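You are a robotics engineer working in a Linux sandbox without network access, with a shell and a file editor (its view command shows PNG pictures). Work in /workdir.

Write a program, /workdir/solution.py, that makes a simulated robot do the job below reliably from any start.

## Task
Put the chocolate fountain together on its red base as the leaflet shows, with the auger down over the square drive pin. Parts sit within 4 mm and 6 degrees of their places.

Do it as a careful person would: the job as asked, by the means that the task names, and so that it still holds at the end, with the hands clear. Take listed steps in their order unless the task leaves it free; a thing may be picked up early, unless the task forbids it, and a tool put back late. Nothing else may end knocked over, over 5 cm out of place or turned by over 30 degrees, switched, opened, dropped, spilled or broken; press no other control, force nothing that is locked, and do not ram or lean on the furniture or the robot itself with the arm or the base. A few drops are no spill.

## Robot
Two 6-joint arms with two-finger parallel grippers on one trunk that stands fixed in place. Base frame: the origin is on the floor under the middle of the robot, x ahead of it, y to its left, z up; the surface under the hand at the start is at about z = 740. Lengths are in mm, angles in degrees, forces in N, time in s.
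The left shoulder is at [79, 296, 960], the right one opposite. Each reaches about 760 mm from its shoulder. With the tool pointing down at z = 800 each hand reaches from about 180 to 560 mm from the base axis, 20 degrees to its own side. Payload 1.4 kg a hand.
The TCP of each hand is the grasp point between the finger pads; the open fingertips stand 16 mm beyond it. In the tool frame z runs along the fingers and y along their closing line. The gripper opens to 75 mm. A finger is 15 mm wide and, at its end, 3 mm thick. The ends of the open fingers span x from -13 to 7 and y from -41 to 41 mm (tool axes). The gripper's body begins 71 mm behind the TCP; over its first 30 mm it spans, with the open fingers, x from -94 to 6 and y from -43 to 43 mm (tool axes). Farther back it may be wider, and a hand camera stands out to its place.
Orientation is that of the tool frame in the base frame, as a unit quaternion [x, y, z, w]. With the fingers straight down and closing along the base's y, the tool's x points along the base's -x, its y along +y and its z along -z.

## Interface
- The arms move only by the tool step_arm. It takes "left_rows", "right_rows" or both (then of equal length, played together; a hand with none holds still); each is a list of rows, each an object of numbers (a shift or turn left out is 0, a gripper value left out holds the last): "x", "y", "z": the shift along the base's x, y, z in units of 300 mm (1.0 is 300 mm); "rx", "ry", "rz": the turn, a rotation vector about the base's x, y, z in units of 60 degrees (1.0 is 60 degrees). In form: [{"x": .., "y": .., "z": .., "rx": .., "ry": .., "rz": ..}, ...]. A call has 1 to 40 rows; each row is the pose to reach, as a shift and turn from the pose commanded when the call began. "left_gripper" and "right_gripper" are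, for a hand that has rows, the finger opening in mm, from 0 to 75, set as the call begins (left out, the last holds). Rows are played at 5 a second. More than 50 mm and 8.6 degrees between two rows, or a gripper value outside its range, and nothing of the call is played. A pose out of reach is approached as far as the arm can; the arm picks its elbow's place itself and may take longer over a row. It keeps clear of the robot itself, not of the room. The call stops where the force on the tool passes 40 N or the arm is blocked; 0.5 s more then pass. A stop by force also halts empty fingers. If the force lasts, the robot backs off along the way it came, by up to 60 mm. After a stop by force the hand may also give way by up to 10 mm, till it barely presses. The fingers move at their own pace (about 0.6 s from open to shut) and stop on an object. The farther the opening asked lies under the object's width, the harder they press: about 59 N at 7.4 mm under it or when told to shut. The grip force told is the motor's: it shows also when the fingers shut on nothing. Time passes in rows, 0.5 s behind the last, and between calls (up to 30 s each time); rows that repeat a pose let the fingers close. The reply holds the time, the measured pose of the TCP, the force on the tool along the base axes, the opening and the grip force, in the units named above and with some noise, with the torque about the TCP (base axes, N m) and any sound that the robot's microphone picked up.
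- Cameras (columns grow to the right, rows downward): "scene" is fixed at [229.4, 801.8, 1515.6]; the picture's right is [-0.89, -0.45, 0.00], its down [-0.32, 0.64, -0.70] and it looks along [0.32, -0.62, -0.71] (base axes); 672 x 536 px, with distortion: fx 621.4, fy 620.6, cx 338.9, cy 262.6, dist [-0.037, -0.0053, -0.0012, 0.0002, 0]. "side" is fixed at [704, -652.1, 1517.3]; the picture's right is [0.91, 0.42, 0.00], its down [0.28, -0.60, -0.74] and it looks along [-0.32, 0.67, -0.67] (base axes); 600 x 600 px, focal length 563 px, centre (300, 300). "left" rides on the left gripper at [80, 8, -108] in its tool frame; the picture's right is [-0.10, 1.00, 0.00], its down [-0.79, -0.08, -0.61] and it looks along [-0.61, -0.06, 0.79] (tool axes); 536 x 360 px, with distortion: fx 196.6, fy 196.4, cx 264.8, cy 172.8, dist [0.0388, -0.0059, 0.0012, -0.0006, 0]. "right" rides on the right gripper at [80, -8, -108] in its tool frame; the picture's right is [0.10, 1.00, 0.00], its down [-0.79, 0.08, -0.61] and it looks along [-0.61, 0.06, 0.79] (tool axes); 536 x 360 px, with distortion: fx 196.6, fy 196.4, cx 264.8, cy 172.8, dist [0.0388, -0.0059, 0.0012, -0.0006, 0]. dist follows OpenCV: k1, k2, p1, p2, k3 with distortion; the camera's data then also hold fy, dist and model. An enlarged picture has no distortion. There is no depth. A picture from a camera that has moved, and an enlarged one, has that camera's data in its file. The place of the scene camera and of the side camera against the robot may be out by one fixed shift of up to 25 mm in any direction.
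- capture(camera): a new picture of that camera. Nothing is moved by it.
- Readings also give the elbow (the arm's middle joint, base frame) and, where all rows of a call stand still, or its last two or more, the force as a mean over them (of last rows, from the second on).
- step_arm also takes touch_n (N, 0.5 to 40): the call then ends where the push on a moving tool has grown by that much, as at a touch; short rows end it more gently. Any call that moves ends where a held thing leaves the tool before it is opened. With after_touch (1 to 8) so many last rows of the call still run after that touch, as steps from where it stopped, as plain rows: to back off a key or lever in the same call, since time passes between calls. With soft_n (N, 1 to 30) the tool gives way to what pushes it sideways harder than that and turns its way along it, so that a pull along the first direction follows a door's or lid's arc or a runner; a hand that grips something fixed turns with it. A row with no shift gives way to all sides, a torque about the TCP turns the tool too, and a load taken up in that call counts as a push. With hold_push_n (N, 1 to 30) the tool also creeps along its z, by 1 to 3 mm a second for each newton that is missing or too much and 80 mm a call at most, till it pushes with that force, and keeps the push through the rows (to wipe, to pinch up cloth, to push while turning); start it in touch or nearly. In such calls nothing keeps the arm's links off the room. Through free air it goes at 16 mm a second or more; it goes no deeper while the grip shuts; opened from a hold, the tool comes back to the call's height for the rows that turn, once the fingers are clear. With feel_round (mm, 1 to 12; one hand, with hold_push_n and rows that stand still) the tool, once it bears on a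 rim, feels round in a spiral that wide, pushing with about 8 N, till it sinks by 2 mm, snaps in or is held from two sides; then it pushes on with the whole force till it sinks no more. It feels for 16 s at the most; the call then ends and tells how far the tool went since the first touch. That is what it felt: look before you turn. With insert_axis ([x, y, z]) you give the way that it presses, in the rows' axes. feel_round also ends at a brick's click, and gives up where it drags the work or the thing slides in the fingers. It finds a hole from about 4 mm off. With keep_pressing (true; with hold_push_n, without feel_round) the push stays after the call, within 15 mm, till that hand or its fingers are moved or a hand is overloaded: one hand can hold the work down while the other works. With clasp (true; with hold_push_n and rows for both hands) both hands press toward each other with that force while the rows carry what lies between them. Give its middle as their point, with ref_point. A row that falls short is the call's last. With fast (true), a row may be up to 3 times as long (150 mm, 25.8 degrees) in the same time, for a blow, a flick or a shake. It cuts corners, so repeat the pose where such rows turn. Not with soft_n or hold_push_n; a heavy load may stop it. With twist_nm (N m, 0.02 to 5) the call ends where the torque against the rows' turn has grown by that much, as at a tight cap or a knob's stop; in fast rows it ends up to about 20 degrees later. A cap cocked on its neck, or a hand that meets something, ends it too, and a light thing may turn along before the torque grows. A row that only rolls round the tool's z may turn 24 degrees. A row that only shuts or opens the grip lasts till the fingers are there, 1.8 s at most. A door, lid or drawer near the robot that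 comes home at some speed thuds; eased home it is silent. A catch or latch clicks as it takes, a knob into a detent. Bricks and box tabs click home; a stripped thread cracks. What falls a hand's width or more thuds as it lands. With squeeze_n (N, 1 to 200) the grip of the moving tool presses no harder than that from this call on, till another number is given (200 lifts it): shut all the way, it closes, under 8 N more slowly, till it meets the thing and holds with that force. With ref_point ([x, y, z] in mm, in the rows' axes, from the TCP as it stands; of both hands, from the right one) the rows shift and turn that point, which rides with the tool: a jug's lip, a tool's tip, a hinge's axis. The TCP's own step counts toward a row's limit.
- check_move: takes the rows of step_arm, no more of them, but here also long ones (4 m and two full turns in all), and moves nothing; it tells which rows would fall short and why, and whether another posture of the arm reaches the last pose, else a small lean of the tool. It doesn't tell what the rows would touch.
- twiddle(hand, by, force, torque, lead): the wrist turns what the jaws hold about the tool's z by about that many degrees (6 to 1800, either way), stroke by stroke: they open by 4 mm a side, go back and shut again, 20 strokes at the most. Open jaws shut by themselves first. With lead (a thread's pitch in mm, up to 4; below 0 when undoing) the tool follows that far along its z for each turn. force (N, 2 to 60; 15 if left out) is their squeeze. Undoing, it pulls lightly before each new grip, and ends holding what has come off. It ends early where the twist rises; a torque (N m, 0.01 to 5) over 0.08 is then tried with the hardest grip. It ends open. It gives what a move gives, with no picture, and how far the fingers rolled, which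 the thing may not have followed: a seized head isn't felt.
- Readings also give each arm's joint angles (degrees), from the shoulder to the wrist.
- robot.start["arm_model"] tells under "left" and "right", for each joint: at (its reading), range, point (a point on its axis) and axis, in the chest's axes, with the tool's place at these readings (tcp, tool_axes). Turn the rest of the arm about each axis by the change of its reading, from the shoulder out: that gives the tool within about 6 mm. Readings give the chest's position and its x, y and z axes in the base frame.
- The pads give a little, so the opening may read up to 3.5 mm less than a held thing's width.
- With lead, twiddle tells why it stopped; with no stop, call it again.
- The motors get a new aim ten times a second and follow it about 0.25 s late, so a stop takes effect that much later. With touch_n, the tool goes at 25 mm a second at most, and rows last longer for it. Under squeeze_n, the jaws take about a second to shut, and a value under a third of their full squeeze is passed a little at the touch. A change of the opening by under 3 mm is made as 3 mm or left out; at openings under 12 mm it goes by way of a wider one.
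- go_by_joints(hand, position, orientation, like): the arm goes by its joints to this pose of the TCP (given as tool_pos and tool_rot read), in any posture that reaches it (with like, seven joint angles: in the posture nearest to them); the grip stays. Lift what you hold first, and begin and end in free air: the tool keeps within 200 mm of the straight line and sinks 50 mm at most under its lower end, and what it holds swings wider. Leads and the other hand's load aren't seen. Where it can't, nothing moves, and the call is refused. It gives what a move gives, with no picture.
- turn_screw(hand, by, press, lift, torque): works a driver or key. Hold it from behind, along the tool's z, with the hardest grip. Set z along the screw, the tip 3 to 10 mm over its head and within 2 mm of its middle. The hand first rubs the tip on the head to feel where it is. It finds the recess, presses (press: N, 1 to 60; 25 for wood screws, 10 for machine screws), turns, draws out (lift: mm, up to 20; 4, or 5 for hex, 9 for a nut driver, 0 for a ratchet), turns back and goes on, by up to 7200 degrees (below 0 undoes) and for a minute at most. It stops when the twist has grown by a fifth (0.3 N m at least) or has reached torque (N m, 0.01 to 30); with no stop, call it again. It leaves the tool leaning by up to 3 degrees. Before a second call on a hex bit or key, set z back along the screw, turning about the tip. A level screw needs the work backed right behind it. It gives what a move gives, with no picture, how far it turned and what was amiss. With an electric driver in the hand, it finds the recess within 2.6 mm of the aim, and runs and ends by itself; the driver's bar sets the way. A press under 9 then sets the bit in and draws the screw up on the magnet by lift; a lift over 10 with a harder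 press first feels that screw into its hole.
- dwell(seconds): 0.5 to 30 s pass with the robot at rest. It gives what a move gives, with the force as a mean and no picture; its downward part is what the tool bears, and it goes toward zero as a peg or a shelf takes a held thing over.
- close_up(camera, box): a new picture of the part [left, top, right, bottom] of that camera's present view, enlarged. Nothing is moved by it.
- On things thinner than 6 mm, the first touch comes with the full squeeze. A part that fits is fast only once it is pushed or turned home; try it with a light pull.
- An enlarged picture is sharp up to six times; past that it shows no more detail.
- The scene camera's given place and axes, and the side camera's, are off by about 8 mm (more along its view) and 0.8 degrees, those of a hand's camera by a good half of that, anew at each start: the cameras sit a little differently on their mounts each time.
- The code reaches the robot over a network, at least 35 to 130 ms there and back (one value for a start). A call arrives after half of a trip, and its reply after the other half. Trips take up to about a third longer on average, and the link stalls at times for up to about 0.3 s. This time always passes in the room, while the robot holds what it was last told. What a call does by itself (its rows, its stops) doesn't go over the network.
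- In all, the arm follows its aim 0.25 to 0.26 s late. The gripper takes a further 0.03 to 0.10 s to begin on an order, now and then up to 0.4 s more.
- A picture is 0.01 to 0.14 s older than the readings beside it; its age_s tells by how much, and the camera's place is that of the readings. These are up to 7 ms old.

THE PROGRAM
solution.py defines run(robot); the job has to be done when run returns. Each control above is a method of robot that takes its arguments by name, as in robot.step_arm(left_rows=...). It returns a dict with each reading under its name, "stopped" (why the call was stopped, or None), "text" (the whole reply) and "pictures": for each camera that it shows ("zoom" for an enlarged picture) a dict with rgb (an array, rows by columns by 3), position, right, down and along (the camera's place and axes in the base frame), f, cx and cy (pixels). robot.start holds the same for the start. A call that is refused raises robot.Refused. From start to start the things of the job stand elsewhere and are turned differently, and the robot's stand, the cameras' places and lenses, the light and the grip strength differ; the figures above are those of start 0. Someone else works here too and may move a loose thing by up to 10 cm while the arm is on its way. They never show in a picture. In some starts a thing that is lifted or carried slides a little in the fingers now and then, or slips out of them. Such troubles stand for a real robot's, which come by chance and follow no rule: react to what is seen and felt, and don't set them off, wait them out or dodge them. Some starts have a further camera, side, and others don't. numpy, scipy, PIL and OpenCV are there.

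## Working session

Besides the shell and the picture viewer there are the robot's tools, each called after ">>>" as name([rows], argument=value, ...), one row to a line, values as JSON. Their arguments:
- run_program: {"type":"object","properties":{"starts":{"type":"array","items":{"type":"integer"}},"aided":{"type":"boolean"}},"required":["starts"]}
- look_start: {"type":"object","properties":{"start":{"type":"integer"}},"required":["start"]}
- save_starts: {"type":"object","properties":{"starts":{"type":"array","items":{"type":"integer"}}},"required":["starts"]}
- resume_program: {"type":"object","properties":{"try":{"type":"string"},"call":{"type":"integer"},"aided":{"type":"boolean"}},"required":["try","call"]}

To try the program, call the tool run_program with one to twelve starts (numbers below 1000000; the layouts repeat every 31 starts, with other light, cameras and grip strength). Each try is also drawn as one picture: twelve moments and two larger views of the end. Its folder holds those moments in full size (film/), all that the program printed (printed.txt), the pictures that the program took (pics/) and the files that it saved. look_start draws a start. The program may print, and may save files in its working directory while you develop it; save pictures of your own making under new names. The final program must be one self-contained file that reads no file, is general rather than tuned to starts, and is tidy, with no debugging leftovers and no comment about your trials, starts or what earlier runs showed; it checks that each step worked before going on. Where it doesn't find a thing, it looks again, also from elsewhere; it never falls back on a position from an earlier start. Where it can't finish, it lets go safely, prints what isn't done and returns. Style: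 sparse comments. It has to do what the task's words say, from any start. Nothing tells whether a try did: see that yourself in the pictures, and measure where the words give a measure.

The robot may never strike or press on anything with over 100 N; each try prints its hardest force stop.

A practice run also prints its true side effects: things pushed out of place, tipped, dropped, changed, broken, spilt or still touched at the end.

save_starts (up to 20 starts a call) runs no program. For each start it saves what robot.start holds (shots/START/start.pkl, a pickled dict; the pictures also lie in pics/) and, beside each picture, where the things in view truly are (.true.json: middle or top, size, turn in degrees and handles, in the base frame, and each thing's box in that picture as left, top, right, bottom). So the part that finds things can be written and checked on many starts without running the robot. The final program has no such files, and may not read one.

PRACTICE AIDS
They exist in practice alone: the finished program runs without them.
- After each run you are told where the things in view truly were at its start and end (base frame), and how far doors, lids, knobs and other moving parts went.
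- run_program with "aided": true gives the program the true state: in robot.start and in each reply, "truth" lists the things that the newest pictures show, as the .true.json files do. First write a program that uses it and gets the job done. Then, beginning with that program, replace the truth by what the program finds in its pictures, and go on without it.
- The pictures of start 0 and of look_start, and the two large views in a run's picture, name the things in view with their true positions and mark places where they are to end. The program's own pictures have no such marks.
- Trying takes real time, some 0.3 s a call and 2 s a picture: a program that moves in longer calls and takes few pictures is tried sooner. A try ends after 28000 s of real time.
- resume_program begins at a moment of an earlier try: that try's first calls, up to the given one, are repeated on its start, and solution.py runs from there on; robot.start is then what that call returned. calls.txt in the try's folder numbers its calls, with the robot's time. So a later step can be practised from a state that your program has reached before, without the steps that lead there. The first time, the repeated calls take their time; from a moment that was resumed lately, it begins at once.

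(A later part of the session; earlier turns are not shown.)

```bash
cd /workdir/dev; cat p6_cell.py
```

```text
# ---------------------------------------------------------------- seeing

class Trouble(Exception):
    """A step didn't work out. weight: how much it counts towards giving up."""

    def __init__(self, what, weight=1):
        super().__init__(what)
        self.weight = weight


LOOSE = ('base', 'leaflet', 'bowl', 'large tier', 'small tier', 'peg block', 'auger', 'long tube', 'short tube', 'crown')
# a ring on the top face (radius, height) and the range of its redness
PAINT = {'base': (42, 70, 0.3, 1.0), 'peg block': (24, 12, 0.08, 0.35)}
LEAST_SUPPORT = {'base': 0.3, 'peg block': 0.4, 'leaflet': 0.56}
ON_PEG = frame(t=12 * UP), doubt((0.7, 0.7, 0.3), (0.8, 0.8, 0))


def read_pose(reply, hand):
    return frame(Rotation.from_quat(reply[f'{hand}_tool_rot']).as_matrix(), reply[f'{hand}_tool_pos'])


def ring(radius, z, count=16):
    angles = np.arange(count) * 2 * np.pi / count
    return np.c_[radius * np.cos(angles), radius * np.sin(angles), z + 0 * angles]


def painted(view, name, T):
    """Whether the thing's colour shows at its pose T in the camera's frame."""
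    if name not in PAINT:
        return True
    radius, z, low, high = PAINT[name]
    return low < view.redness(carry(T, ring(radius, z))) < high


def on_table(name, T, shift, degrees, rise=0.2, lean=0.1):
    """The doubt of a thing at T that may be shifted over the table and turned about the upright."""
    to_thing = adjoint(frame(T[:3, :3].T, SHAPES[name].middle))
    spread = to_thing @ doubt((shift, shift, rise), (lean, lean, degrees)) @ to_thing.T
    spread[5] = spread[:, 5] = spread[5] * bool(SHAPES[name].period)
    return spread


def convincing(fit, share):
    """The more a fit would change, the better it has to be."""
    if fit is None:
        return False
    bold = np.clip((fit.news - 6) / 8, 0, 1)
    return fit.support > 0.36 + 0.12 * bold and share > 0.5 * bold and fit.strain < 5 and fit.count > 30


def other_hand(hand):
    return HANDS[1 - HANDS.index(hand)]


class Eyes:
    """The cameras, and what the robot believes of itself and of the things on the table."""

    def __init__(self, robot):
        self.robot, self.belief = robot, Belief()
        self.lens = {camera: View(picture) for camera, picture in robot.start['pictures'].items()}
        self.fixed = [camera for camera in self.lens if camera not in HANDS]
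        self.read = {hand: read_pose(robot.start, hand) for hand in HANDS}
        self.mount, self.opening, self.held, self.last_seen = {}, {}, dict.fromkeys(HANDS), {}
        self.known, self.missed, self.unspun, self.dropped = set(), set(), set(), set()
        for camera in self.fixed:
            view = self.lens[camera]
            self.belief.put(f'{camera} camera', None, frame(view.R, view.p), doubt(19, 0.7))
        for hand, play in zip(HANDS, (2, 12)):
            self.mount[hand] = inverse(self.read[hand]) @ frame(self.lens[hand].R, self.lens[hand].p)
            self.belief.put(f'{hand} stand', None, frame(t=MOUNT[hand]), doubt((play, play, 12), 0.3))
            self.belief.put(f'{hand} joints', f'{hand} stand', np.eye(4), doubt(1.5 * DEG, 3))
            self.belief.put(hand, f'{hand} joints', np.eye(4), doubt(3, 1))
            self.belief.put(f'{hand} camera', hand, self.mount[hand], doubt(4, 0.5))
        self.take_in(robot.start)
        for hand in HANDS:
            self.belief.P = narrowed(self.belief.P, self.belief.relative(None, hand, ORIGIN)[1][:3], 10)

    def take_in(self, reply):
        for hand in HANDS:
            self.opening[hand] = reply[f'{hand}_opening']
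            self.track(hand, read_pose(reply, hand))

    def track(self, hand, T):
        step = inverse(self.read[hand]) @ T
        way = length(step[:3, 3]) + 3 * length(turn_vector(step[:3, :3])) / DEG
        self.belief.loosen(hand, doubt(0.5, 0.11) * way / 100 + doubt(0.2, 0.04) * min(way / 3, 1))
        self.read[hand] = T
        self.belief.nominal[f'{hand} joints'] = moved(T, -MOUNT[hand])
        self.belief.basis[f'{hand} joints'] = Posture(hand, T).screws()

    def pose(self, name):
        return self.belief.pose(name)

    def place(self, name):
        return self.pose(name)[:3, 3]

    def error(self, hand):
        return inverse(self.read[hand]) @ self.pose(hand)

    def balls(self, hand, extra=None):
        return Space(hand, self.error(hand), {}).balls(self.pose(hand), extra)

    def root(self, name):
        """The lowest thing of the stack that this one is part of."""
        parent = self.belief.parent.get(name)
        return self.root(parent) if parent in SHAPES else name

    def family(self, name):
        return {other for other in SHAPES if self.root(other) == name}

    def lose(self, name):
        """Counts the thing, and what stands on it, as lost."""
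        self.last_seen[name] = self.place(name)
        if self.belief.parent[name] is not None:
            self.belief.put(name, None, frame(t=self.place(name)), doubt(0, 0))
        self.known -= self.family(name)
        self.missed.discard(name)

    def slide(self, hand, shift, degrees, askew=0.6):
        """Allows for the held part to have slid between the finger pads."""
        name = self.held[hand]
        to_part = adjoint(inverse(self.belief.local(name)))
        self.belief.loosen(name, to_part @ doubt((shift, 0.4, shift), (askew, degrees, askew)) @ to_part.T)

    def screens(self, camera):
        """All that may hide something from the camera, by name, in the camera's frame."""
        to_camera = inverse(self.pose(f'{camera} camera'))
        screens = {name: [(SHAPES[name], *split(to_camera @ self.pose(name)))] for name in self.known}
        screens['stand'] = [(solid, *split(to_camera)) for solid in STAND]
        for hand in HANDS:
            blocks = hand_blocks(round(self.opening[hand]))
            screens[hand] = [(block, *split(to_camera @ self.pose(hand))) for block in blocks]
            if hand != camera:
                screens[hand].append(carry_balls(to_camera, self.balls(hand)))
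        return screens

    def snap(self, camera, names=()):
        """A new picture, enlarged on the named things."""
        lens, corners = self.lens[camera], []
        for name in names:
            shape = SHAPES[name]
            T, spread = self.belief.expect(f'{camera} camera', name, shape.middle)
            points = carry(T, shape.edges(-T[:3, 3] @ T[:3, :3], 8)[0])
            margin = 3 + min(9 + 3 * np.sqrt(spread[0, 0] + spread[1, 1]), 45) * lens.f / length(points).mean()
            uv = lens.pixels(points[points[:, 2] > 15])
            corners += [uv - margin, uv + margin]
        return self.enlarge(camera, corners)

    def enlarge(self, camera, corners):
        lens = self.lens[camera]
        corners = np.clip(np.vstack(corners or [[0, 0], lens.size]), 0, lens.size)
        share = max((np.ptp(corners, axis=0) / lens.size).max(), 1 / 6) if len(corners) else 1
        if share > 0.9:
            return View(self.robot.capture(camera=camera)['pictures'][camera])
        size = lens.size * share
        low = np.clip((corners.min(0) + corners.max(0) - size) / 2, 0, lens.size - size)
        return View(self.robot.close_up(camera=camera, box=np.r_[low, low + size].tolist())['pictures']['zoom'])

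    def share_seen(self, camera, view, name, screens):
        shape = SHAPES[name]
        T = inverse(self.pose(f'{camera} camera')) @ self.pose(name)
        middle = T[:3, :3] @ shape.middle + T[:3, 3]
        if middle[2] < 30 or shape.size * view.f / length(middle) < 11:
            return 0.0
        points = carry(T, shape.edges(-T[:3, 3] @ T[:3, :3], shape.size / 8)[0])
        seen = points[view.shows(points)]
        return (~hidden(seen, [s for other in screens if other != name for s in screens[other]])).sum() / len(points)

    def match(self, camera, view, name, screens, pinned=False):
        """Fits the thing's outline. pinned: its place in the picture is known better than the filter has it."""
        shape = SHAPES[name]
        T, spread = self.belief.expect(f'{camera} camera', name, shape.middle)
        if pinned:
            ray = unit(T[:3, :3] @ shape.middle + T[:3, 3])
            spread = narrowed(spread, np.pad(skew(ray), ((0, 0), (0, 3))), 2 + shape.size / 30)
        others = [s for other in screens if other != name for s in screens[other]]
        fit = locate(view, shape, *split(T), spread, others, name in self.unspun)
        if fit is not None and fit.count:
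            fit.news = np.linalg.slogdet(np.eye(6) + fit.information @ spread)[1] / 2
            return fit
        return None

    def recognise(self, camera, view, name, screens, share):
        """Fits the thing where it is expected, or else where a nudge or a slide in the fingers may have put it."""
        fit, root = self.match(camera, view, name, screens), self.root(name)
        in_hand = name == self.held.get(camera)
        if in_hand or share > 0.6 and not convincing(fit, share) and self.belief.parent[root] is None:
            before = self.belief.P.copy()
            if in_hand:
                self.slide(camera, 4, 5)
            else:
                self.belief.loosen(root, on_table(root, self.pose(root), 6, 5))
            wider = self.match(camera, view, name, screens)
            if convincing(wider, share) and wider.support > 0.5 and (
                    fit is None or fit.strain > 3.5 or wider.support > fit.support + 0.06):
                DBG.log('WIDER', name, fit and (round(fit.support, 2), round(fit.strain, 1)), round(wider.support, 2))  #D
                return wider
            self.belief.P = before
        return fit

    def accept(self, camera, view, name, fit):
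        if name in self.unspun:
            T = inverse(self.pose(f'{camera} camera')) @ self.pose(name)
            self.belief.spin(name, turn_vector(T[:3, :3].T @ fit.R)[2])
            self.unspun.discard(name)
        self.belief.fuse(f'{camera} camera', name, SHAPES[name], fit, view.f)

    def study(self, camera, view):
        """Fits all known things in the picture, the largest first. Gives those that are there."""
        DBG.keep(self, camera, view)  #D
        if camera in HANDS:
            self.track(camera, frame(view.R, view.p) @ inverse(self.mount[camera]))
        eye, seen, absent = self.place(f'{camera} camera'), set(), set()
        for name in sorted(self.known, key=lambda n: length(self.place(n) - eye) / min(SHAPES[n].size, 100)):
            screens = self.screens(camera)
            share = self.share_seen(camera, view, name, screens)
            fit = self.recognise(camera, view, name, screens, share) if share > 0.15 else None
            if convincing(fit, share):
                self.accept(camera, view, name, fit)
                seen.add(name)
            elif fit and fit.count > 40 and share > 0.35 and fit.support < (0.28 if share > 0.55 else 0.15):
                absent.add(name)
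            fit and DBG.fit(self, camera, view, name, fit, share, name in seen)  #D
        DBG.picture(self, camera, view)  #D
        self.missed |= {self.root(name) for name in absent - set(self.held.values())}
        self.missed -= {self.root(name) for name in seen}
        return seen

    def look(self, *shots):
        """Takes and studies a picture for each (camera, names) that can show one of the names. Gives what was seen."""
        self.take_in(self.robot.dwell(seconds=0.5))
        views = []
        for camera, names in shots:
            lens, screens = copy.copy(self.lens[camera]), self.screens(camera)
            lens.f, lens.centre, lens.size = 6 * lens.f, 6 * lens.centre, 6 * lens.size
            shown = [name for name in names if self.share_seen(camera, lens, name, screens) > 0.15]
            if shown or not names:
                views.append((camera, self.snap(camera, shown)))
        seen = set().union(*[self.study(camera, view) for camera, view in views])
        self.missed -= {self.root(name) for name in seen}
        return seen

    def calibrate_fingers(self, hand):
        """Finds how the hand's camera sits, from the fingers' outline."""
        wire, view = finger_wire(self.opening[hand]), self.snap(hand)
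        T, spread = self.belief.expect(f'{hand} camera', hand, wire.middle)
        fit = locate(view, wire, *split(T), spread, [])
        DBG.log('fingers', hand, fit and round(fit.support, 2))  #D
        if fit is not None and fit.support > 0.55:
            self.belief.fuse(f'{hand} camera', hand, wire, fit, view.f)
            return True
        return False

    def vacant(self, camera, name, T):
        """Whether the thing could be at T and be seen there, for all that is known."""
        shape = SHAPES[name]
        points, core = carry(T, np.array([shape.middle, 5 * UP])), [0.7 * min(getattr(shape, 'radius', 35), 35), 2]
        for other in self.known:
            solid = (SHAPES if other == 'peg block' else SOLIDS)[other]
            if (solid.distance(carry(inverse(self.pose(other)), points)) < core).any():
                return False
        points = carry(inverse(self.pose(f'{camera} camera')), points)
        return not hidden(points, self.screens(camera).get('leaflet', []))[0]

    def fixtures(self, camera):
        return [s for other, group in self.screens(camera).items() if other not in SHAPES for s in group]

    def standing(self, camera, view, name, z, near):
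        """The likeliest poses of a thing that stands at height z."""
        shape, eye = SHAPES[name], self.pose(f'{camera} camera')
        step = 10.0 if name == 'leaflet' else 3.0
        xs, ys = np.arange(500 if name == 'leaflet' else 170, 980, step), np.arange(-480, 780, step)
        angles = np.arange(-30, 31, 5) * DEG if name == 'leaflet' else np.arange(6) * shape.period / 6
        poses = frame(about_z(np.unique(angles)), z * UP)
        scores = scan(view, eye, shape, xs, ys, self.fixtures(camera), poses)
        if near is not None:
            scores[:, np.hypot(xs[:, None] - near[0], ys - near[1]) < 130] *= 1.4
        found = [(scores[:, i, j].max(), moved(poses[scores[:, i, j].argmax()], [xs[i], ys[j], 0]))
                 for i, j in peaks(scores.max(0), 11, 0.05)[:40]]
        found = [(s, T) for s, T in found if self.vacant(camera, name, T) and painted(view, name, inverse(eye) @ T)]
        return [T for s, T in found[:3] if s > 0.55 * found[0][0]]

    def sites(self, camera, view, name):
        """Places where a part may have fallen: where the table isn't bare, in the bowl, on the peg block."""
        grid = np.stack(np.broadcast_arrays(np.arange(190, 850, 5.0)[:, None], np.arange(-480, 780, 5.0), TABLE_Z), -1)
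        screens = [s for group in self.screens(camera).values() for s in group]
        score = clutter(view, carry(inverse(self.pose(f'{camera} camera')), grid + 12 * UP), screens)
        score = score / (1 + (length((grid - self.last_seen[name])[..., :2]) / 300) ** 2) * (grid[..., 0] > 210)
        DBG.log('sites', [(grid[i, j, :2], round(float(score[i, j]), 3)) for i, j in peaks(np.float32(score), 15, 0.004)[:5]])  #D
        sites = [(grid[i, j], 55) for i, j in peaks(np.float32(score), 15, max(0.004, score.max() / 3))[:3]]
        if name == 'auger' and 'peg block' in self.known:
            sites.insert(0, (self.place('peg block') + 12 * UP, 36))
        return sites + [(self.place('bowl') + 4 * UP, 76)] * ('bowl' in self.known)

    def finds_standing(self, camera, view, name):
        """Yields (fit, its picture, the thing fitted, pose, doubt) for each place where the thing may stand."""
        mark = next((rider for rider in ('bowl', 'auger') if self.belief.parent.get(rider) == name), name)
        rise = 0 if mark == name else self.belief.local(mark)[2, 3]
        for T in self.standing(camera, view, mark, TABLE_Z + rise, self.last_seen.get(name)):
            T, spread = moved(T, -rise * UP), on_table(name, T, 300, 6)
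            self.belief.put(name, None, T, spread)
            yield self.snap(camera, [mark]), mark, T, spread

    def finds_fallen(self, camera, view, name):
        shape, eye = SHAPES[name], self.pose(f'{camera} camera')
        for site, reach in self.sites(camera, view, name):
            corners = carry(inverse(eye), site + np.vstack([ring(reach + shape.size, 0), ring(reach, shape.height)]))
            if not view.shows(corners).any():
                continue
            close, steps = self.enlarge(camera, [view.pixels(corners)]), np.arange(-reach, reach + 1, 2.0)
            poses = moved(fallen_poses(name), site)
            scores = scan(close, eye, shape, steps, steps, self.fixtures(camera), poses)
            ranked = [np.unravel_index(k, scores.shape) for k in np.argsort(-scores, axis=None)[:3000]]
            chosen = []
            for k, i, j in ranked:
                T = moved(poses[k], [steps[i], steps[j], 0])
                if len(chosen) < 3 and scores[k, i, j] > max(0.08, 0.75 * scores.max()) and all(
                        T[:3, 2] @ other[:3, 2] < 0.98 or length(T[:3, 3] - other[:3, 3]) > 15 for other in chosen):
                    chosen.append(T)
                    DBG.log('fallen', site, round(float(scores[k, i, j]), 2), T[:3, 3], T[:3, 2] * 10)  #D
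            for T in chosen:
                leaning = name not in TOPPLED and abs(T[2, 2]) < 0.999 or site[2] > TABLE_Z + 30
                if self.vacant(camera, name, T):
                    yield close, name, T, on_table(name, T, 30, 5, *((6, 6) if leaning else (0.5, 0.5)))

    def find(self, camera, view, name):
        """Searches the picture for a lost thing, and checks each find in an enlarged picture."""
        def best_of(finds, least, enough):
            best = None
            for close, mark, T, spread in finds:
                self.belief.put(name, None, T, spread)
                screens = self.screens(camera)
                DBG.keep(self, camera, close, mark)  #D
                fit = self.match(camera, close, mark, screens, True)
                good = fit and fit.support > LEAST_SUPPORT.get(mark, least) and painted(close, mark, frame(fit.R, fit.t))
                if good and self.share_seen(camera, close, mark, screens) > 0.45:
                    best = max(best or (0,), (fit.support, fit, close, mark, T, spread), key=lambda find: find[0])
                DBG.log('candidate', camera, name, T[:3, 3], T[:3, 2] * 10, fit and round(fit.support, 2), good)  #D
                fit and DBG.fit(self, camera, close, mark, fit, 1, good)  #D
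                DBG.picture(self, camera, close)  #D
                if best and best[0] > enough:
                    break
            return [best] if best else []

        self.unspun |= self.family(name) & {'auger', 'peg block'} if 'auger' in self.family(name) else set()
        dropped = name in self.dropped
        finds = best_of(self.finds_standing(camera, view, name), 0.55 if dropped else 0.48, 0.68)
        sure = finds and finds[0][0] > (0.75 if dropped else 0.6)
        if name in PARTS and self.last_seen.get(name) is not None and not sure:
            finds += best_of(self.finds_fallen(camera, view, name), 0.55, 0.75)
        if finds:
            _, fit, close, mark, T, spread = max(finds, key=lambda find: find[0])
            self.belief.put(name, None, T, spread)
            self.accept(camera, close, mark, fit)
            self.known |= self.family(name) - {'pin'}

    def find_on(self, camera, name, support, pose, spread):
        """Looks for a lost thing at one place, on top of another."""
        last = self.last_seen.get(name)
        self.belief.put(name, support, pose, spread)
        self.known.add(name)
        self.unspun |= {name} & {'auger'}
        if name not in self.look((camera, [name])):
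            self.lose(name)
            self.last_seen[name] = last


# ---------------------------------------------------------------- moving

PARKED = (45, 250)
GIVE = np.r_[3.5, 3.5, np.inf, np.array([1.3, 1.3, 2]) * DEG]


def apart(A, B):
    """The shift and the turn, along the base's axes, from pose B to pose A."""
    return np.r_[A[:3, 3] - B[:3, 3], turn_vector(A[:3, :3] @ B[:3, :3].T)]


def stepped(T, step):
    return frame(turn(step[3:]) @ T[:3, :3], T[:3, 3] + step[:3])


class Arms(Eyes):
    """Moves the arms by true poses. The joints are soft: the stretch from reading to command sets the force."""

    def __init__(self, robot):
        super().__init__(robot)
        self.command, self.rest = dict(self.read), {hand: np.zeros(6) for hand in HANDS}
        self.wanted, self.taken, self.tried = list(LOOSE), {}, []

    def lost(self):
        return [name for name in self.wanted if name not in self.known]

    def things(self):
        return {name: self.pose(name) for name in self.known - set(self.held.values())}

    def space(self, hand, shared=True):
        other = other_hand(hand)
        others = self.balls(other, self.load(other)) if shared else None
        return Space(hand, self.error(hand), self.things(), others, 150 * bool(self.lost()), self.tried)

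    def spaces(self):
        return [self.space(hand, False) for hand in HANDS]

    def load(self, hand):
        """Balls round the fingers and what they hold, in the tool's frame."""
        balls, name = finger_balls(self.opening[hand]), self.held[hand]
        return balls if name is None else np.vstack([balls, carry_balls(self.belief.local(name), SOLIDS[name].balls())])

    def holding(self, hand, T):
        """The tool pose that brings the held part to T."""
        return T @ inverse(self.belief.local(self.held[hand]))

    def reading(self, hand, T):
        """What the motors will read with the tool truly at T."""
        guess = T @ inverse(self.error(hand))
        error = Posture(hand, guess).screws() @ self.belief.x[self.belief.slot[f'{hand} joints']]
        true = self.pose(f'{hand} stand') @ moved(guess, -MOUNT[hand]) @ frame(turn(error[3:]), error[:3])
        return T @ inverse(true @ self.belief.local(hand)) @ guess

    def stretch(self, hand):
        return apart(self.command[hand], self.read[hand])

    def play(self, hand, poses, **options):
        """Moves the hand through the poses. Gives why it was stopped, if it was."""
        poses, start, stopped = [self.reading(hand, T) for T in poses], self.read[hand], None
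        while poses and not stopped:
            batch, poses = poses[:40], poses[40:]
            steps = np.array([apart(T, start) for T in batch])
            rows = [dict(zip(('x', 'y', 'z', 'rx', 'ry', 'rz'), row))
                    for row in (steps / np.repeat([300, 60 * DEG], 3)).tolist()]
            reply = self.robot.step_arm(**{f'{hand}_rows': rows}, **options)
            self.take_in(reply)
            DBG.move(self, hand, start, batch, options, reply)  #D
            stopped = reply['stopped'] or ('out of reach' if 'out of reach' in reply['text'] else None)
            start = batch[-1]
            self.command[hand] = self.read[hand] if stopped else stepped(self.command[hand], steps[-1])
        name = self.held[hand]
        if name and (self.opening[hand] < self.taken[hand].width / 2 or 'left the tool' in (stopped or '')):
            self.held[hand] = None
            self.dropped.add(name)
            self.lose(name)
            raise Trouble(f'the {name} slipped out of the {hand} hand')
        return stopped

    def shift(self, hand, goal, pace=20, **options):
        return self.play(hand, sweep(hand, self.pose(hand), goal, pace), **options)

    def steer(self, hand, goal, point=ORIGIN, within=(0.5, 1.5), tries=6, **options):
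        """In free air, corrects until the point of the tool is at its goal, level and upright within the given mm.

        The joints stick and jump, so after so many tries it settles for less and less.
        """
        for level, upright in np.outer([1] * tries + [2, 2, 2.5, 3, 3, 4, 5], within):
            now = self.pose(hand)
            miss = (carry(goal, point[None]) - carry(now, point[None]))[0]
            square = length(apart(goal, now)[3:]) < 0.5 * DEG + 0.5 * DEG * level
            if abs(miss[2]) < upright:
                if square and length(miss[:2]) < level:
                    break
                miss[2] = 0
            R = (now if square else goal)[:3, :3]
            if self.shift(hand, frame(R, carry(now, point[None])[0] + miss - R @ point), **options):
                break
            if length(self.stretch(hand)[:3]) > 22:
                self.shift(hand, stepped(self.pose(hand), -self.stretch(hand)))
                raise Trouble(f'the {hand} hand is held up')
        self.rest[hand] = self.stretch(hand)

    def nudge(self, hand, goal):
        """A step towards the goal for a hand that may be hemmed in: it strains only lightly sideways."""
        now, strained = self.pose(hand), self.stretch(hand) - self.rest[hand]
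        return self.shift(hand, stepped(now, np.clip(strained + apart(goal, now), -GIVE, GIVE) - strained), touch_n=15)

    def press(self, hand, depth):
        """Sets the command that far under the reading."""
        self.shift(hand, moved(self.pose(hand), -UP * (depth + self.stretch(hand)[2])))

    def hoist(self, hand, rise):
        """Lifts the hand straight up in short steps."""
        start = self.pose(hand)
        for _ in range(int(rise / 10) + 4):
            height = self.place(hand)[2] - start[2, 3]
            if height > rise - 4:
                return
            self.shift(hand, moved(start, UP * (height + 12)), 8)
        raise Trouble(f'the {hand} hand does not come up')

    def travel(self, hand, goal):
        route = plan_route(self.space(hand), self.pose(hand), goal, self.load(hand), 22 if self.held[hand] else 32)
        if route is None:
            raise Trouble(f'no free way for the {hand} arm')
        DBG.route(self, hand, route)  #D
        stopped = self.play(hand, route)
        if stopped:
            raise Trouble(f'the {hand} arm was stopped: {stopped}')
        if length(self.stretch(hand)[:3]) > 15:
            self.command[hand] = self.read[hand]

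    def grip(self, hand, opening):
        self.play(hand, [self.pose(hand)] * 5, **{f'{hand}_gripper': float(min(opening, WIDE_OPEN))})

    def park(self, hand, bearing=PARKED[0], reach=PARKED[1]):
        bearing *= DEG * SIDE[hand]
        goal = frame(aim(bearing, 35 * DEG), MOUNT[hand] + [reach * np.cos(bearing), reach * np.sin(bearing), 70])
        if length(goal[:3, 3] - self.place(hand)) > 30:
            self.travel(hand, goal)

    def withdraw(self, hand):
        """Takes the hand out of any tight spot: straight up with a part, open and backwards without."""
        if not self.held[hand] and self.opening[hand] < WIDE_OPEN - 5:
            self.grip(hand, WIDE_OPEN)
        ways = [(0, 24, 0)] if self.held[hand] else [*WAYS_IN[[1, 0, 2]] / 2, *WAYS_DOWN / 2]
        for _ in range(9):
            poses = np.array([backed_off(self.pose(hand), way) for way in [ORIGIN] + ways])
            gaps, slacks = self.space(hand).check(poses, self.load(hand))
            scores = np.where(slacks > 0, np.minimum(gaps, 16), -np.inf)[1:]
            if gaps[0] > 17 or scores.max() < min(gaps[0] - 2, 6) and not self.held[hand] or np.isinf(scores.max()):
                return
            if self.held[hand]:
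                self.hoist(hand, 24)
            elif self.shift(hand, poses[1 + scores.argmax()], touch_n=20):
                return

    def view_from(self, hand, point, distance, elevation, room=40, skip=0, busy=np.zeros((0, 4))):
        """Brings the hand's camera to bear on the point, clear of the busy balls. Gives whether there was a way."""
        def in_sight(T):
            eye = carry(T, CAMERA_AT[None])[0]
            screens = [carry_balls(frame(t=-eye), np.vstack([self.balls(other_hand(hand)), busy]))]
            screens += [(SHAPES[name], *split(moved(self.pose(name), -eye))) for name in self.known & {'leaflet'}]
            return hidden(point + np.array(box((-25, 25), (-25, 25), (-25, 25))) - eye, screens).mean() < 0.2

        space = self.space(hand)
        space.others = np.vstack([space.others, busy])
        poses = [T for T in lookouts(space, point, distance, elevation, room) if in_sight(T)]
        for T in (poses[skip:] + poses[:skip])[:4]:
            if plan_route(self.space(hand), self.pose(hand), T, self.load(hand), 32) is not None:
                self.travel(hand, T)
                return True
        return False
```

```bash
cd /workdir/dev; cat p5_plan.py; cat p4_belief.py
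```

```text
# ---------------------------------------------------------------- planning

# tips: height of the fingertips on the part; width: across the grip; tilts: least, best and most tilt of the hand;
# support: what it sits on; seat, mouth, over: height of its foot above the table when it sits, when the close fit
# begins, and when it just clears the fountain
Part = namedtuple('Part', 'tips width tilts support seat mouth over')
PARTS = {
    'bowl': Part(5.8, 28, (15, 30, 40), 'base', 70, 92, 110),
    'auger': Part(62, 26, (45, 55, 88), 'pin', 92, 110, 110),
    'long tube': Part(67, 36, (45, 52, 80), 'bowl', 74, 92, 238),
    'large tier': Part(28, 44, (40, 50, 60), 'long tube', 114, 155.4, 238),
    'short tube': Part(46, 36, (35, 48, 70), 'long tube', 165, 179, 238),
    'small tier': Part(24, 44, (30, 45, 60), 'short tube', 189, 221.2, 241),
    'crown': Part(12, 56, (30, 45, 55), 'short tube', 229, 241, 241),
}
# for a part that can topple: the tilt at which it lies, and holds on it (height on its axis, width there)
TOPPLED = {
    'auger': (90, [(5, 17), (10, 17)]),
    'long tube': (86.2, [(82, 36), (36, 36)]),
    'short tube': (90, [(60, 36), (8, 44)]),
    'crown': (74.7, [(26, 56), (4, 44)]),
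}
TIP, PAD = np.array([6.5, 0, 16]), np.array([0, 0, 12])
# where the hand starts from: so far back, up, and back along its fingers
WAYS_IN = np.array([(60, 50, 0), (25, 70, 0), (80, 20, 0)])
WAYS_DOWN = np.array([(0, 0, 75)])
HOVER = 35
SPINS = np.arange(0, 360, 5) * DEG
Plan = namedtuple('Plan', 'score hand grip way opening width rescue', defaults=(None,) * 6)


class Space:
    """What one arm has to keep clear of. Tool poses are true ones; error leads from the read pose to them.

    Up to the height unknown above the table, there may be things whose places aren't known.
    tried: the tool poses of the grips so far.
    """

    def __init__(self, hand, error, things, others=None, unknown=0, tried=()):
        self.hand, self.things, self.others, self.unknown, self.tried = hand, things, others, unknown, tried
        self.undo = inverse(error)

    def among(self, things):
        other = copy.copy(self)
        other.things = things
        return other

    def without(self, *names):
        return self.among({name: T for name, T in self.things.items() if name not in names})

    def gap(self, balls, table=True):
        centres, radii = balls[..., :3], balls[..., 3]
        low = centres[..., 2] - radii - TABLE_Z * table
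        gaps = np.maximum(low - self.unknown * (centres[..., 0] > 150), np.minimum(low, 16)) + radii
        for solid in STAND:
            gaps = np.minimum(gaps, solid.distance(centres))
        for name, T in self.things.items():
            local = (centres - T[:3, 3]) @ T[:3, :3]
            gaps = np.minimum(gaps, SOLIDS[name].distance(local))
            if name == 'leaflet':
                gaps = np.minimum(gaps, 110 - local[..., 0])
        if self.others is not None:
            apart = cdist(centres.reshape(-1, 3), self.others[:, :3]) - self.others[:, 3]
            gaps = np.minimum(gaps, apart.min(1).reshape(gaps.shape) - 15)
        return (gaps - radii).min(-1)

    def posture(self, T):
        return Posture(self.hand, T @ self.undo)

    def balls(self, T, extra=None):
        balls = hand_balls(self.hand) if extra is None else np.vstack([hand_balls(self.hand), extra])
        posture = self.posture(T)
        arm = carry_balls(frame(t=carry(T, WRIST[None])[..., 0, :] - posture.wrist), posture.balls())
        return np.concatenate([carry_balls(T, balls), arm], -2)

    def check(self, T, extra=None):
        """The least gap to anything, and the joints' room to their limits in degrees."""
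        return self.gap(self.balls(T, extra)), self.posture(T).slack / DEG


def about_z(angles):
    angles = np.asarray(angles)
    return Rotation.from_rotvec(angles.reshape(-1, 1) * UP).as_matrix().reshape(angles.shape + (3, 3))


def toppled(T):
    return T[2, 2] < 0.7


def resting(name, degrees):
    """The part on the table with its top tilted that far towards x, and its middle over the origin."""
    (r, z), tilt = SOLIDS[name].line.T, degrees * DEG
    return frame(turn([0, tilt, 0]), [-SHAPES[name].middle[2] * np.sin(tilt), 0, max(r * np.sin(tilt) - z * np.cos(tilt))])


def fallen_poses(name):
    """The ways in which a part may have come to rest, with its middle over the origin."""
    upright = [resting(name, degrees) for degrees in (0, 180)]
    if name in TOPPLED:
        slanting = frame(about_z(np.arange(0, 360, 4) * DEG)) @ resting(name, TOPPLED[name][0])
    else:
        slanting = [frame(about_z(spin)) @ resting(name, degrees) for spin in SPINS[::4] for degrees in (8, 16, 24)]
    if name == 'auger':
        return (np.array([upright[0], *slanting])[:, None] @ frame(about_z(SPINS[::12]))).reshape(-1, 4, 4)
    return np.array([*upright, *slanting])


def grips(name, spins, tilts, span=38):
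    """Tool poses in the part's frame, with its axis across the ends of the finger pads.

    On the auger the pads cover that span, with a turn of the flight in its middle, so that three turns bear.
    """
    R = aim(spins, tilts)
    tip, ahead = R @ TIP, np.cross(R[..., 1], UP)
    beyond, height = np.interp(tilts, [0, 45 * DEG], [-5, 2.5]), PARTS[name].tips
    if name == 'auger':
        sunk = np.maximum(span * (1.25 * np.sin(tilts) - np.cos(tilts)) - 17, 4)
        beyond, flight = sunk * np.sin(tilts), Auger.FIRST + Auger.PITCH * (spins / (2 * np.pi) + 0.25)
        height = height + (flight - height - sunk * np.cos(tilts) - span / 2) % (Auger.PITCH / 2)
    return frame(R, (height - tip[..., 2])[..., None] * UP + (beyond - dot(tip, ahead))[..., None] * ahead)


def snug(name):
    """The opening with which the fingers come down on a toppled part."""
    return min(2 * SHAPES[name].radius + 10, WIDE_OPEN)


def backed_off(T, way):
    back, up, along = way
    return moved(T, up * UP - back * unit(np.cross(T[..., :3, 1], UP)) - along * T[..., :3, 2])


def comfort(gap, slack):
    """Zero for a roomy pose, lower for a tight one, minus infinity for one that can't be had."""
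    score = -(np.maximum(28 - gap, 0) / 10) ** 2 - (np.maximum(20 - slack, 0) / 10) ** 2
    return np.where((gap > 6) & (slack > 1), score, -np.inf)


def strain(space, T):
    angles = space.posture(T).angles
    return (angles[..., 4] / (35 * DEG)) ** 2 + (angles[..., 5] / (90 * DEG)) ** 2


def seat_scores(space, foot, rise, T):
    """Rates tool poses T that hold a part at foot, for the way down by rise and the retreat."""
    scores = np.full(T.shape[:-2], -np.inf)
    keep = space.posture(T).slack > 0
    if keep.any():
        T = T[keep]
        poses = np.stack([T, moved(T, UP * rise / 2), moved(T, UP * rise), backed_off(T, WAYS_IN[1])])
        gap, slack = space.check(poses)
        under = [name for name, pose in space.things.items() if length(pose[:2, 3] - foot[:2]) < 15]
        gap = np.minimum(gap, space.without(*under).gap(carry_balls(poses, finger_balls(WIDE_OPEN)), False))
        scores[keep] = comfort(gap.min(0), slack.min(0)) - strain(space, T)
    return scores


def grip_scores(space, name, T, ways, opening):
    """Rates tool poses T that grip the part, for each of the ways there."""
    scores, fingers = np.full(T.shape[:-2] + (len(ways),), -np.inf), finger_balls(opening)
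    lowest = carry(T, np.vstack(on_both_fingers(FINGER_EDGE, opening)))[..., 2].min(-1)
    keep = (space.posture(T).slack > 0) & (lowest > TABLE_Z + 0.5)
    T = T[keep]
    stale = sum(2 * np.exp(-(length(turn_vector(T[:, :3, :3] @ old[:3, :3].T)) / (12 * DEG)) ** 2
                           - (length(T[:, :3, 3] - old[:3, 3]) / 30) ** 2) for old in space.tried if keep.any())
    for k, way in enumerate(ways if keep.any() else ()):
        poses = np.stack([T, moved(T, HOVER * UP), backed_off(T, way / 2), backed_off(T, way)])
        gap, slack = space.check(poses)
        gap = np.minimum(gap, space.without(name).gap(carry_balls(poses, fingers), False) + 3)
        gap[-1] = np.minimum(gap[-1], space.gap(carry_balls(poses[-1], fingers)) + 5)
        scores[keep, k] = comfort(gap.min(0), slack.min(0)) - strain(space, T) - stale - 0.2 * k
    return scores


class Grips:
    """Grips that one hand might take on a part where it is, with their scores. The rows differ in spin."""
    SPINS = np.arange(0, 360, 7.5)[:, None] * DEG

    def __init__(self, space, name, options, costs, width, rescue=False):
        self.space, self.options, pose = space.without(name), options, space.things[name]
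        self.ways, opening = (WAYS_DOWN, snug(name)) if toppled(pose) else (WAYS_IN, WIDE_OPEN)
        self.plan = Plan(-np.inf, space.hand, None, None, opening, width, rescue)
        self.scores = grip_scores(space, name, pose @ options, self.ways, opening) - costs[:, None]

    @classmethod
    def usual(cls, space, name, least_tilt):
        _, best, most = PARTS[name].tilts
        tilts, spans = np.array(list(itertools.product(range(least_tilt, most + 1, 4),
                                                       (38, 31, 25) if name == 'auger' else (38,)))).T
        costs = ((tilts - best) / 25) ** 2 + ((38 - spans) / 5) ** 2
        return cls(space, name, grips(name, cls.SPINS, tilts * DEG, spans), costs, PARTS[name].width)

    @classmethod
    def makeshift(cls, space, name, height, width):
        """Grips that are only good for laying a toppled part down elsewhere."""
        tilts = np.arange(50, 147, 6)
        R = np.hstack([turn([flip, 0, 0]) @ aim(cls.SPINS, tilts * DEG) for flip in (0, np.pi)])
        return cls(space, name, frame(R, height * UP - R @ PAD), np.tile((tilts - 90) / 40, 2) ** 2, width, True)

    def best(self, rate):
        """The best of them, with the scores that rate gives for the other end of the carry."""
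        if not np.isfinite(self.scores).any():
            return self.plan
        scores = self.scores + rate()[..., None]
        i, j, k = np.unravel_index(scores.argmax(), scores.shape)
        return self.plan._replace(score=scores.max(), grip=self.options[i, j], way=self.ways[k])

    def to_stand(self, foot, rise):
        return self.best(lambda: seat_scores(self.space, foot, rise, moved(self.options[::2], foot)).max(0))

    def to_pin(self, foot, rise):
        quarters = self.space.things.get('pin', np.eye(4))[:3, :3] @ about_z(np.arange(4) * np.pi / 2)
        return self.best(lambda: np.max([seat_scores(self.space, foot, rise, frame(R, foot) @ self.options)
                                         for R in quarters], 0))

    def to_lay(self, beds, onward):
        return self.best(lambda: np.minimum(seat_scores(self.space, ORIGIN, HOVER, beds[:, None] @ self.options[0]),
                                            onward[:, None]).max(0))


def best_plan(plans):
    return max(plans, key=lambda plan: plan.score, default=Plan(-np.inf))


def plan_fitting(spaces, things, name):
    """The best hand and grip to take the part to the fountain, once those before it are there."""
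    part, base = PARTS[name], things['base'][:3, 3]
    earlier = itertools.takewhile(lambda other: other != name, PARTS)
    things = {**things, **{other: frame(t=base + UP * PARTS[other].seat) for other in earlier}}
    carry_to = Grips.to_pin if name == 'auger' else Grips.to_stand
    return best_plan(carry_to(Grips.usual(space.among(things), name, part.tilts[0]), base + UP * part.seat,
                              part.over - part.seat + HOVER) for space in spaces)


def table_grid(corners):
    grid = np.array(box(np.arange(200, 800, 40), np.arange(-350, 650, 40), [TABLE_Z]))
    sides = ConvexHull(corners).equations
    grid = grid[(grid[:, :2] @ sides[:, :2].T + sides[:, 2]).max(1) < 0]
    return np.vstack([grid, np.c_[corners, np.full(len(corners), TABLE_Z)]])


def room_scores(space, name, poses):
    gaps = space.without(name).gap(carry_balls(poses, SOLIDS[name].balls()), False)
    return np.where(gaps > 18, -(np.maximum(45 - gaps, 0) / 15) ** 2, -np.inf)


def free_spots(spaces, things, name, corners):
    """Free places on the table between the corners, with scores for their room and for fitting the part from there."""
    grid, spots = table_grid(corners), []
    for spot, room in zip(grid, room_scores(spaces[0].among(things), name, frame(t=grid))):
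        if np.isfinite(room):
            onward = plan_fitting(spaces, {**things, name: frame(t=spot)}, name).score if 'base' in things else 0
            spots.append((spot, max(onward, -30) + room))
    return spots


def free_beds(spaces, name, corners):
    """The best poses to lay the part in, and their scores for room and for taking the usual grip there."""
    beds = (frame(about_z(SPINS[::3]), table_grid(corners)[:, None]) @ resting(name, TOPPLED[name][0])).reshape(-1, 4, 4)
    tools = beds @ grips(name, np.zeros(1), np.full(1, min(57, PARTS[name].tilts[2]) * DEG))
    scores = room_scores(spaces[0], name, beds) + np.max(
        [grip_scores(space.without(name), name, tools, WAYS_DOWN, snug(name))[:, 0] for space in spaces], 0)
    best = np.argsort(-scores)[:250]
    return beds[best], scores[best]


def plan_relay(spaces, things, name, spots):
    """The best grip to move the part to one of the spots. Its score is that of the harder of the two carries."""
    best = Plan(-np.inf)
    options = [Grips.usual(space.among(things), name, 45 if name == 'auger' else 14) for space in spaces]
    for spot, onward in sorted(spots, key=lambda s: -s[1]):
        for option in options if onward > best.score else ():
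            plan = option.to_stand(spot, HOVER)
            best = best_plan([best, plan._replace(score=min(plan.score, onward))])
    return best


def plan_rescue(spaces, name, corners):
    """The best grip to lay a toppled part down where it can be gripped as usual."""
    beds = free_beds(spaces, name, corners)
    return best_plan(Grips.makeshift(space, name, *hold).to_lay(*beds) for space in spaces for hold in TOPPLED[name][1])


def sweep(hand, start, goal, pace):
    """Poses from start to goal, swinging round the arm's first joint."""
    a, b = bearing_from(MOUNT[hand], np.array([start, goal])[:, :3, 3])
    A, B = (frame(turn(-UP * angle)) @ moved(T, -MOUNT[hand]) for angle, T in ((a, start), (b, goal)))
    shift, twist = B[:3, 3] - A[:3, 3], turn_vector(B[:3, :3] @ A[:3, :3].T)
    far = np.hypot(length(shift), (b - a) * max(A[0, 3], B[0, 3]))
    count = int(max(far / pace, (abs(b - a) + length(twist)) / (5.5 * DEG))) + 1
    share = np.arange(1, count + 1)[:, None] / count
    return frame(about_z(a + share[:, 0] * (b - a)), MOUNT[hand]) @ frame(
        Rotation.from_rotvec(share * twist).as_matrix() @ A[:3, :3], A[:3, 3] + share * shift)


def waypoints(hand, ends):
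    """Tool poses above the two ends and nearer to the arm, then some strewn round the ends at random."""
    bearings, radii = bearing_from(MOUNT[hand], ends[:, :3, 3]), length((ends[:, :3, 3] - MOUNT[hand])[:, :2])
    axes, heights = about_z(-bearings) @ ends[:, :3, :3], ends[:, 2, 3] - MOUNT[hand][2]
    poses = [frame(turn(UP * bearings[k]), MOUNT[hand]) @ frame(axes[posed], [reach, 0, heights.max() + rise])
             for k in (0, 1) for posed in (k, 1 - k) for rise in (0, 45, 90, 140, 200, 270)
             for reach in {radii[k], max(radii.min() - 90, 260), max(radii.min() - 200, 260)}]
    random = np.random.default_rng(0)
    for T, size in itertools.product(ends, np.geomspace(25, 140, 60)):
        shift = random.normal(size=3) * size
        poses.append(frame(turn(random.normal(size=3) * size / 9 * DEG) @ T[:3, :3],
                           T[:3, 3] + [*shift[:2], abs(shift[2]) + size / 2]))
    return np.array(poses)


def plan_route(space, start, goal, extra, pace):
    """A short and roomy way between two tool poses, or None. Legs are checked once a shortest way uses them."""
    def toll(gap, slack):
        return (np.maximum(45 - gap, 0) / 10) ** 2 + (np.maximum(10 - slack, 0) / 4) ** 2

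    nodes = np.concatenate([[start, goal], waypoints(space.hand, np.array([start, goal]))])
    gaps, slacks = space.check(nodes, extra)
    keep = (gaps > 17) & (slacks > 4) | (np.arange(len(nodes)) < 2)
    nodes, gaps, slacks = nodes[keep], gaps[keep], slacks[keep]
    costs = cdist(nodes[:, :3, 3], nodes[:, :3, 3]) / pace + toll(gaps, slacks) + 2
    legs, checked = {}, np.full(costs.shape, np.inf)
    while True:
        total, before = dijkstra(costs if len(legs) < 600 else checked, indices=0, return_predecessors=True)
        if not np.isfinite(total[1]):
            return None
        way = [(before[1], 1)]
        while way[0][0]:
            way.insert(0, (before[way[0][0]], way[0][0]))
        if all(leg in legs for leg in way):
            return np.concatenate([legs[leg] for leg in way])
        for i, j in set(way) - set(legs):
            legs[i, j] = sweep(space.hand, nodes[i], nodes[j], pace)
            gap, slack = space.check(legs[i, j], extra)
            free = gap.min() > min(17, gaps[i], gaps[j]) - 2 and slack.min() > min(3, slacks[i], slacks[j]) - 1
            costs[i, j] = checked[i, j] = len(gap) + toll(gap, slack).sum() + 2 if free else np.inf


def lookouts(space, point, distance, elevation, room):
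    """Tool poses that have the point in the free half of the hand camera's picture, the best first."""
    ahead = bearing_from(MOUNT[space.hand], point)
    swing, far, pitch = (values.ravel() for values in np.meshgrid(
        np.arange(-75, 76, 15), distance * np.array([0.8, 1, 1.2, 1.45, 1.8]), elevation + np.arange(-10, 31, 10)))
    bearing = ahead + swing * DEG
    R = aim(bearing, np.maximum(70 - pitch, 8) * DEG)
    T = frame(R, point - far[:, None] * aim(bearing, (90 - pitch) * DEG)[..., 2] - R @ CAMERA_AT)
    gap, slack = space.check(T, finger_balls(WIDE_OPEN))
    cost = (swing / 50) ** 2 + (np.log(far / distance) / 0.3) ** 2 + ((pitch - elevation) / 20) ** 2
    return [T[k] for k in np.argsort(cost) if gap[k] > room and slack[k] > 8]


# ---------------------------------------------------------------- the filter

def inverse(T):
    return np.linalg.inv(T)


def adjoint(T):
    R, t = split(T)
    return np.block([[R, skew(t) @ R], [0 * R, R]])


def doubt(shift, degrees):
    """A covariance from standard deviations of shift and turn."""
    return np.diag(np.r_[np.ones(3) * shift, np.ones(3) * degrees * DEG] ** 2)


def narrowed(spread, rates, sigma):
    """The covariance once rates @ state is known to within sigma."""
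    cross = spread @ rates.T
    return spread - cross @ np.linalg.solve(rates @ cross + sigma ** 2 * np.eye(len(rates)), cross.T)


class Belief:
    """A Kalman filter over a tree of frames. A frame's error is a shift and a turn along its own axes."""

    def __init__(self):
        self.parent, self.nominal, self.basis, self.slot = {}, {}, {}, {}
        self.x, self.P = np.zeros(0), np.zeros((0, 0))

    def put(self, name, parent, pose, spread):
        if name not in self.slot:
            self.slot[name] = slice(len(self.x), len(self.x) + 6)
            self.x, self.P = np.pad(self.x, (0, 6)), np.pad(self.P, (0, 6))
        slot = self.slot[name]
        self.parent[name], self.nominal[name], self.basis[name] = parent, pose, np.eye(6)
        self.x[slot] = self.P[slot] = self.P[:, slot] = 0
        self.loosen(name, spread)

    def loosen(self, name, spread):
        self.P[self.slot[name], self.slot[name]] += spread

    def spin(self, name, angle):
        """Turns the frame about its z axis under what stands on it, and leaves that turn in doubt."""
        slot, R = self.slot[name], turn(UP * angle)
        back = adjoint(frame(R.T))
        self.nominal[name] = self.nominal[name] @ frame(R)
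        for child in [other for other, parent in self.parent.items() if parent == name]:
            self.nominal[child] = frame(R.T) @ self.nominal[child]
        self.x[slot], self.P[slot] = back @ self.x[slot], back @ self.P[slot]
        self.P[:, slot] = self.P[:, slot] @ back.T
        self.loosen(name, doubt(0, (0, 0, 8)))

    def local(self, name):
        error = self.basis[name] @ self.x[self.slot[name]]
        return self.nominal[name] @ frame(turn(error[3:]), error[:3])

    def pose(self, name):
        return np.eye(4) if name is None else self.pose(self.parent[name]) @ self.local(name)

    def rates(self, name):
        rates = np.zeros((6, len(self.x)))
        while name is not None:
            rates[:, self.slot[name]] = adjoint(self.pose(name)) @ self.basis[name]
            name = self.parent[name]
        return rates

    def relative(self, viewer, name, point):
        """The frame as the viewer has it, and how a point of it shifts and turns with the state."""
        A, B = self.pose(viewer), self.pose(name)
        at = frame(A[:3, :3], B[:3, :3] @ point + B[:3, 3])
        return inverse(A) @ B, adjoint(inverse(at)) @ (self.rates(name) - self.rates(viewer))

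    def expect(self, viewer, name, point):
        T, rates = self.relative(viewer, name, point)
        return T, rates @ self.P @ rates.T

    def fuse(self, camera, name, shape, fit, focal):
        middle = fit.R @ shape.middle + fit.t
        pixel = length(middle) / focal
        floor = doubt(0.12 + 0.15 * pixel, 0.15 + (0.06 + 0.15 * pixel) / shape.size / DEG)
        floor[:3, :3] += np.outer(middle, middle) * (0.001 + (0.1 + 0.2 * pixel) / shape.size) ** 2
        soften = np.linalg.inv(np.eye(6) + fit.information @ floor)
        firmness, start = soften @ fit.information, self.x.copy()
        for _ in range(3):
            T, rates = self.relative(camera, name, shape.middle)
            pull = soften @ fit.pull + firmness @ (difference(shape, fit.R, fit.t, *split(T)) + rates @ (self.x - start))
            gain = self.P @ rates.T @ np.linalg.inv(np.eye(6) + firmness @ rates @ self.P @ rates.T)
            self.x = start + gain @ pull
        self.P = self.P - gain @ firmness @ rates @ self.P
        self.P = (self.P + self.P.T) / 2
```

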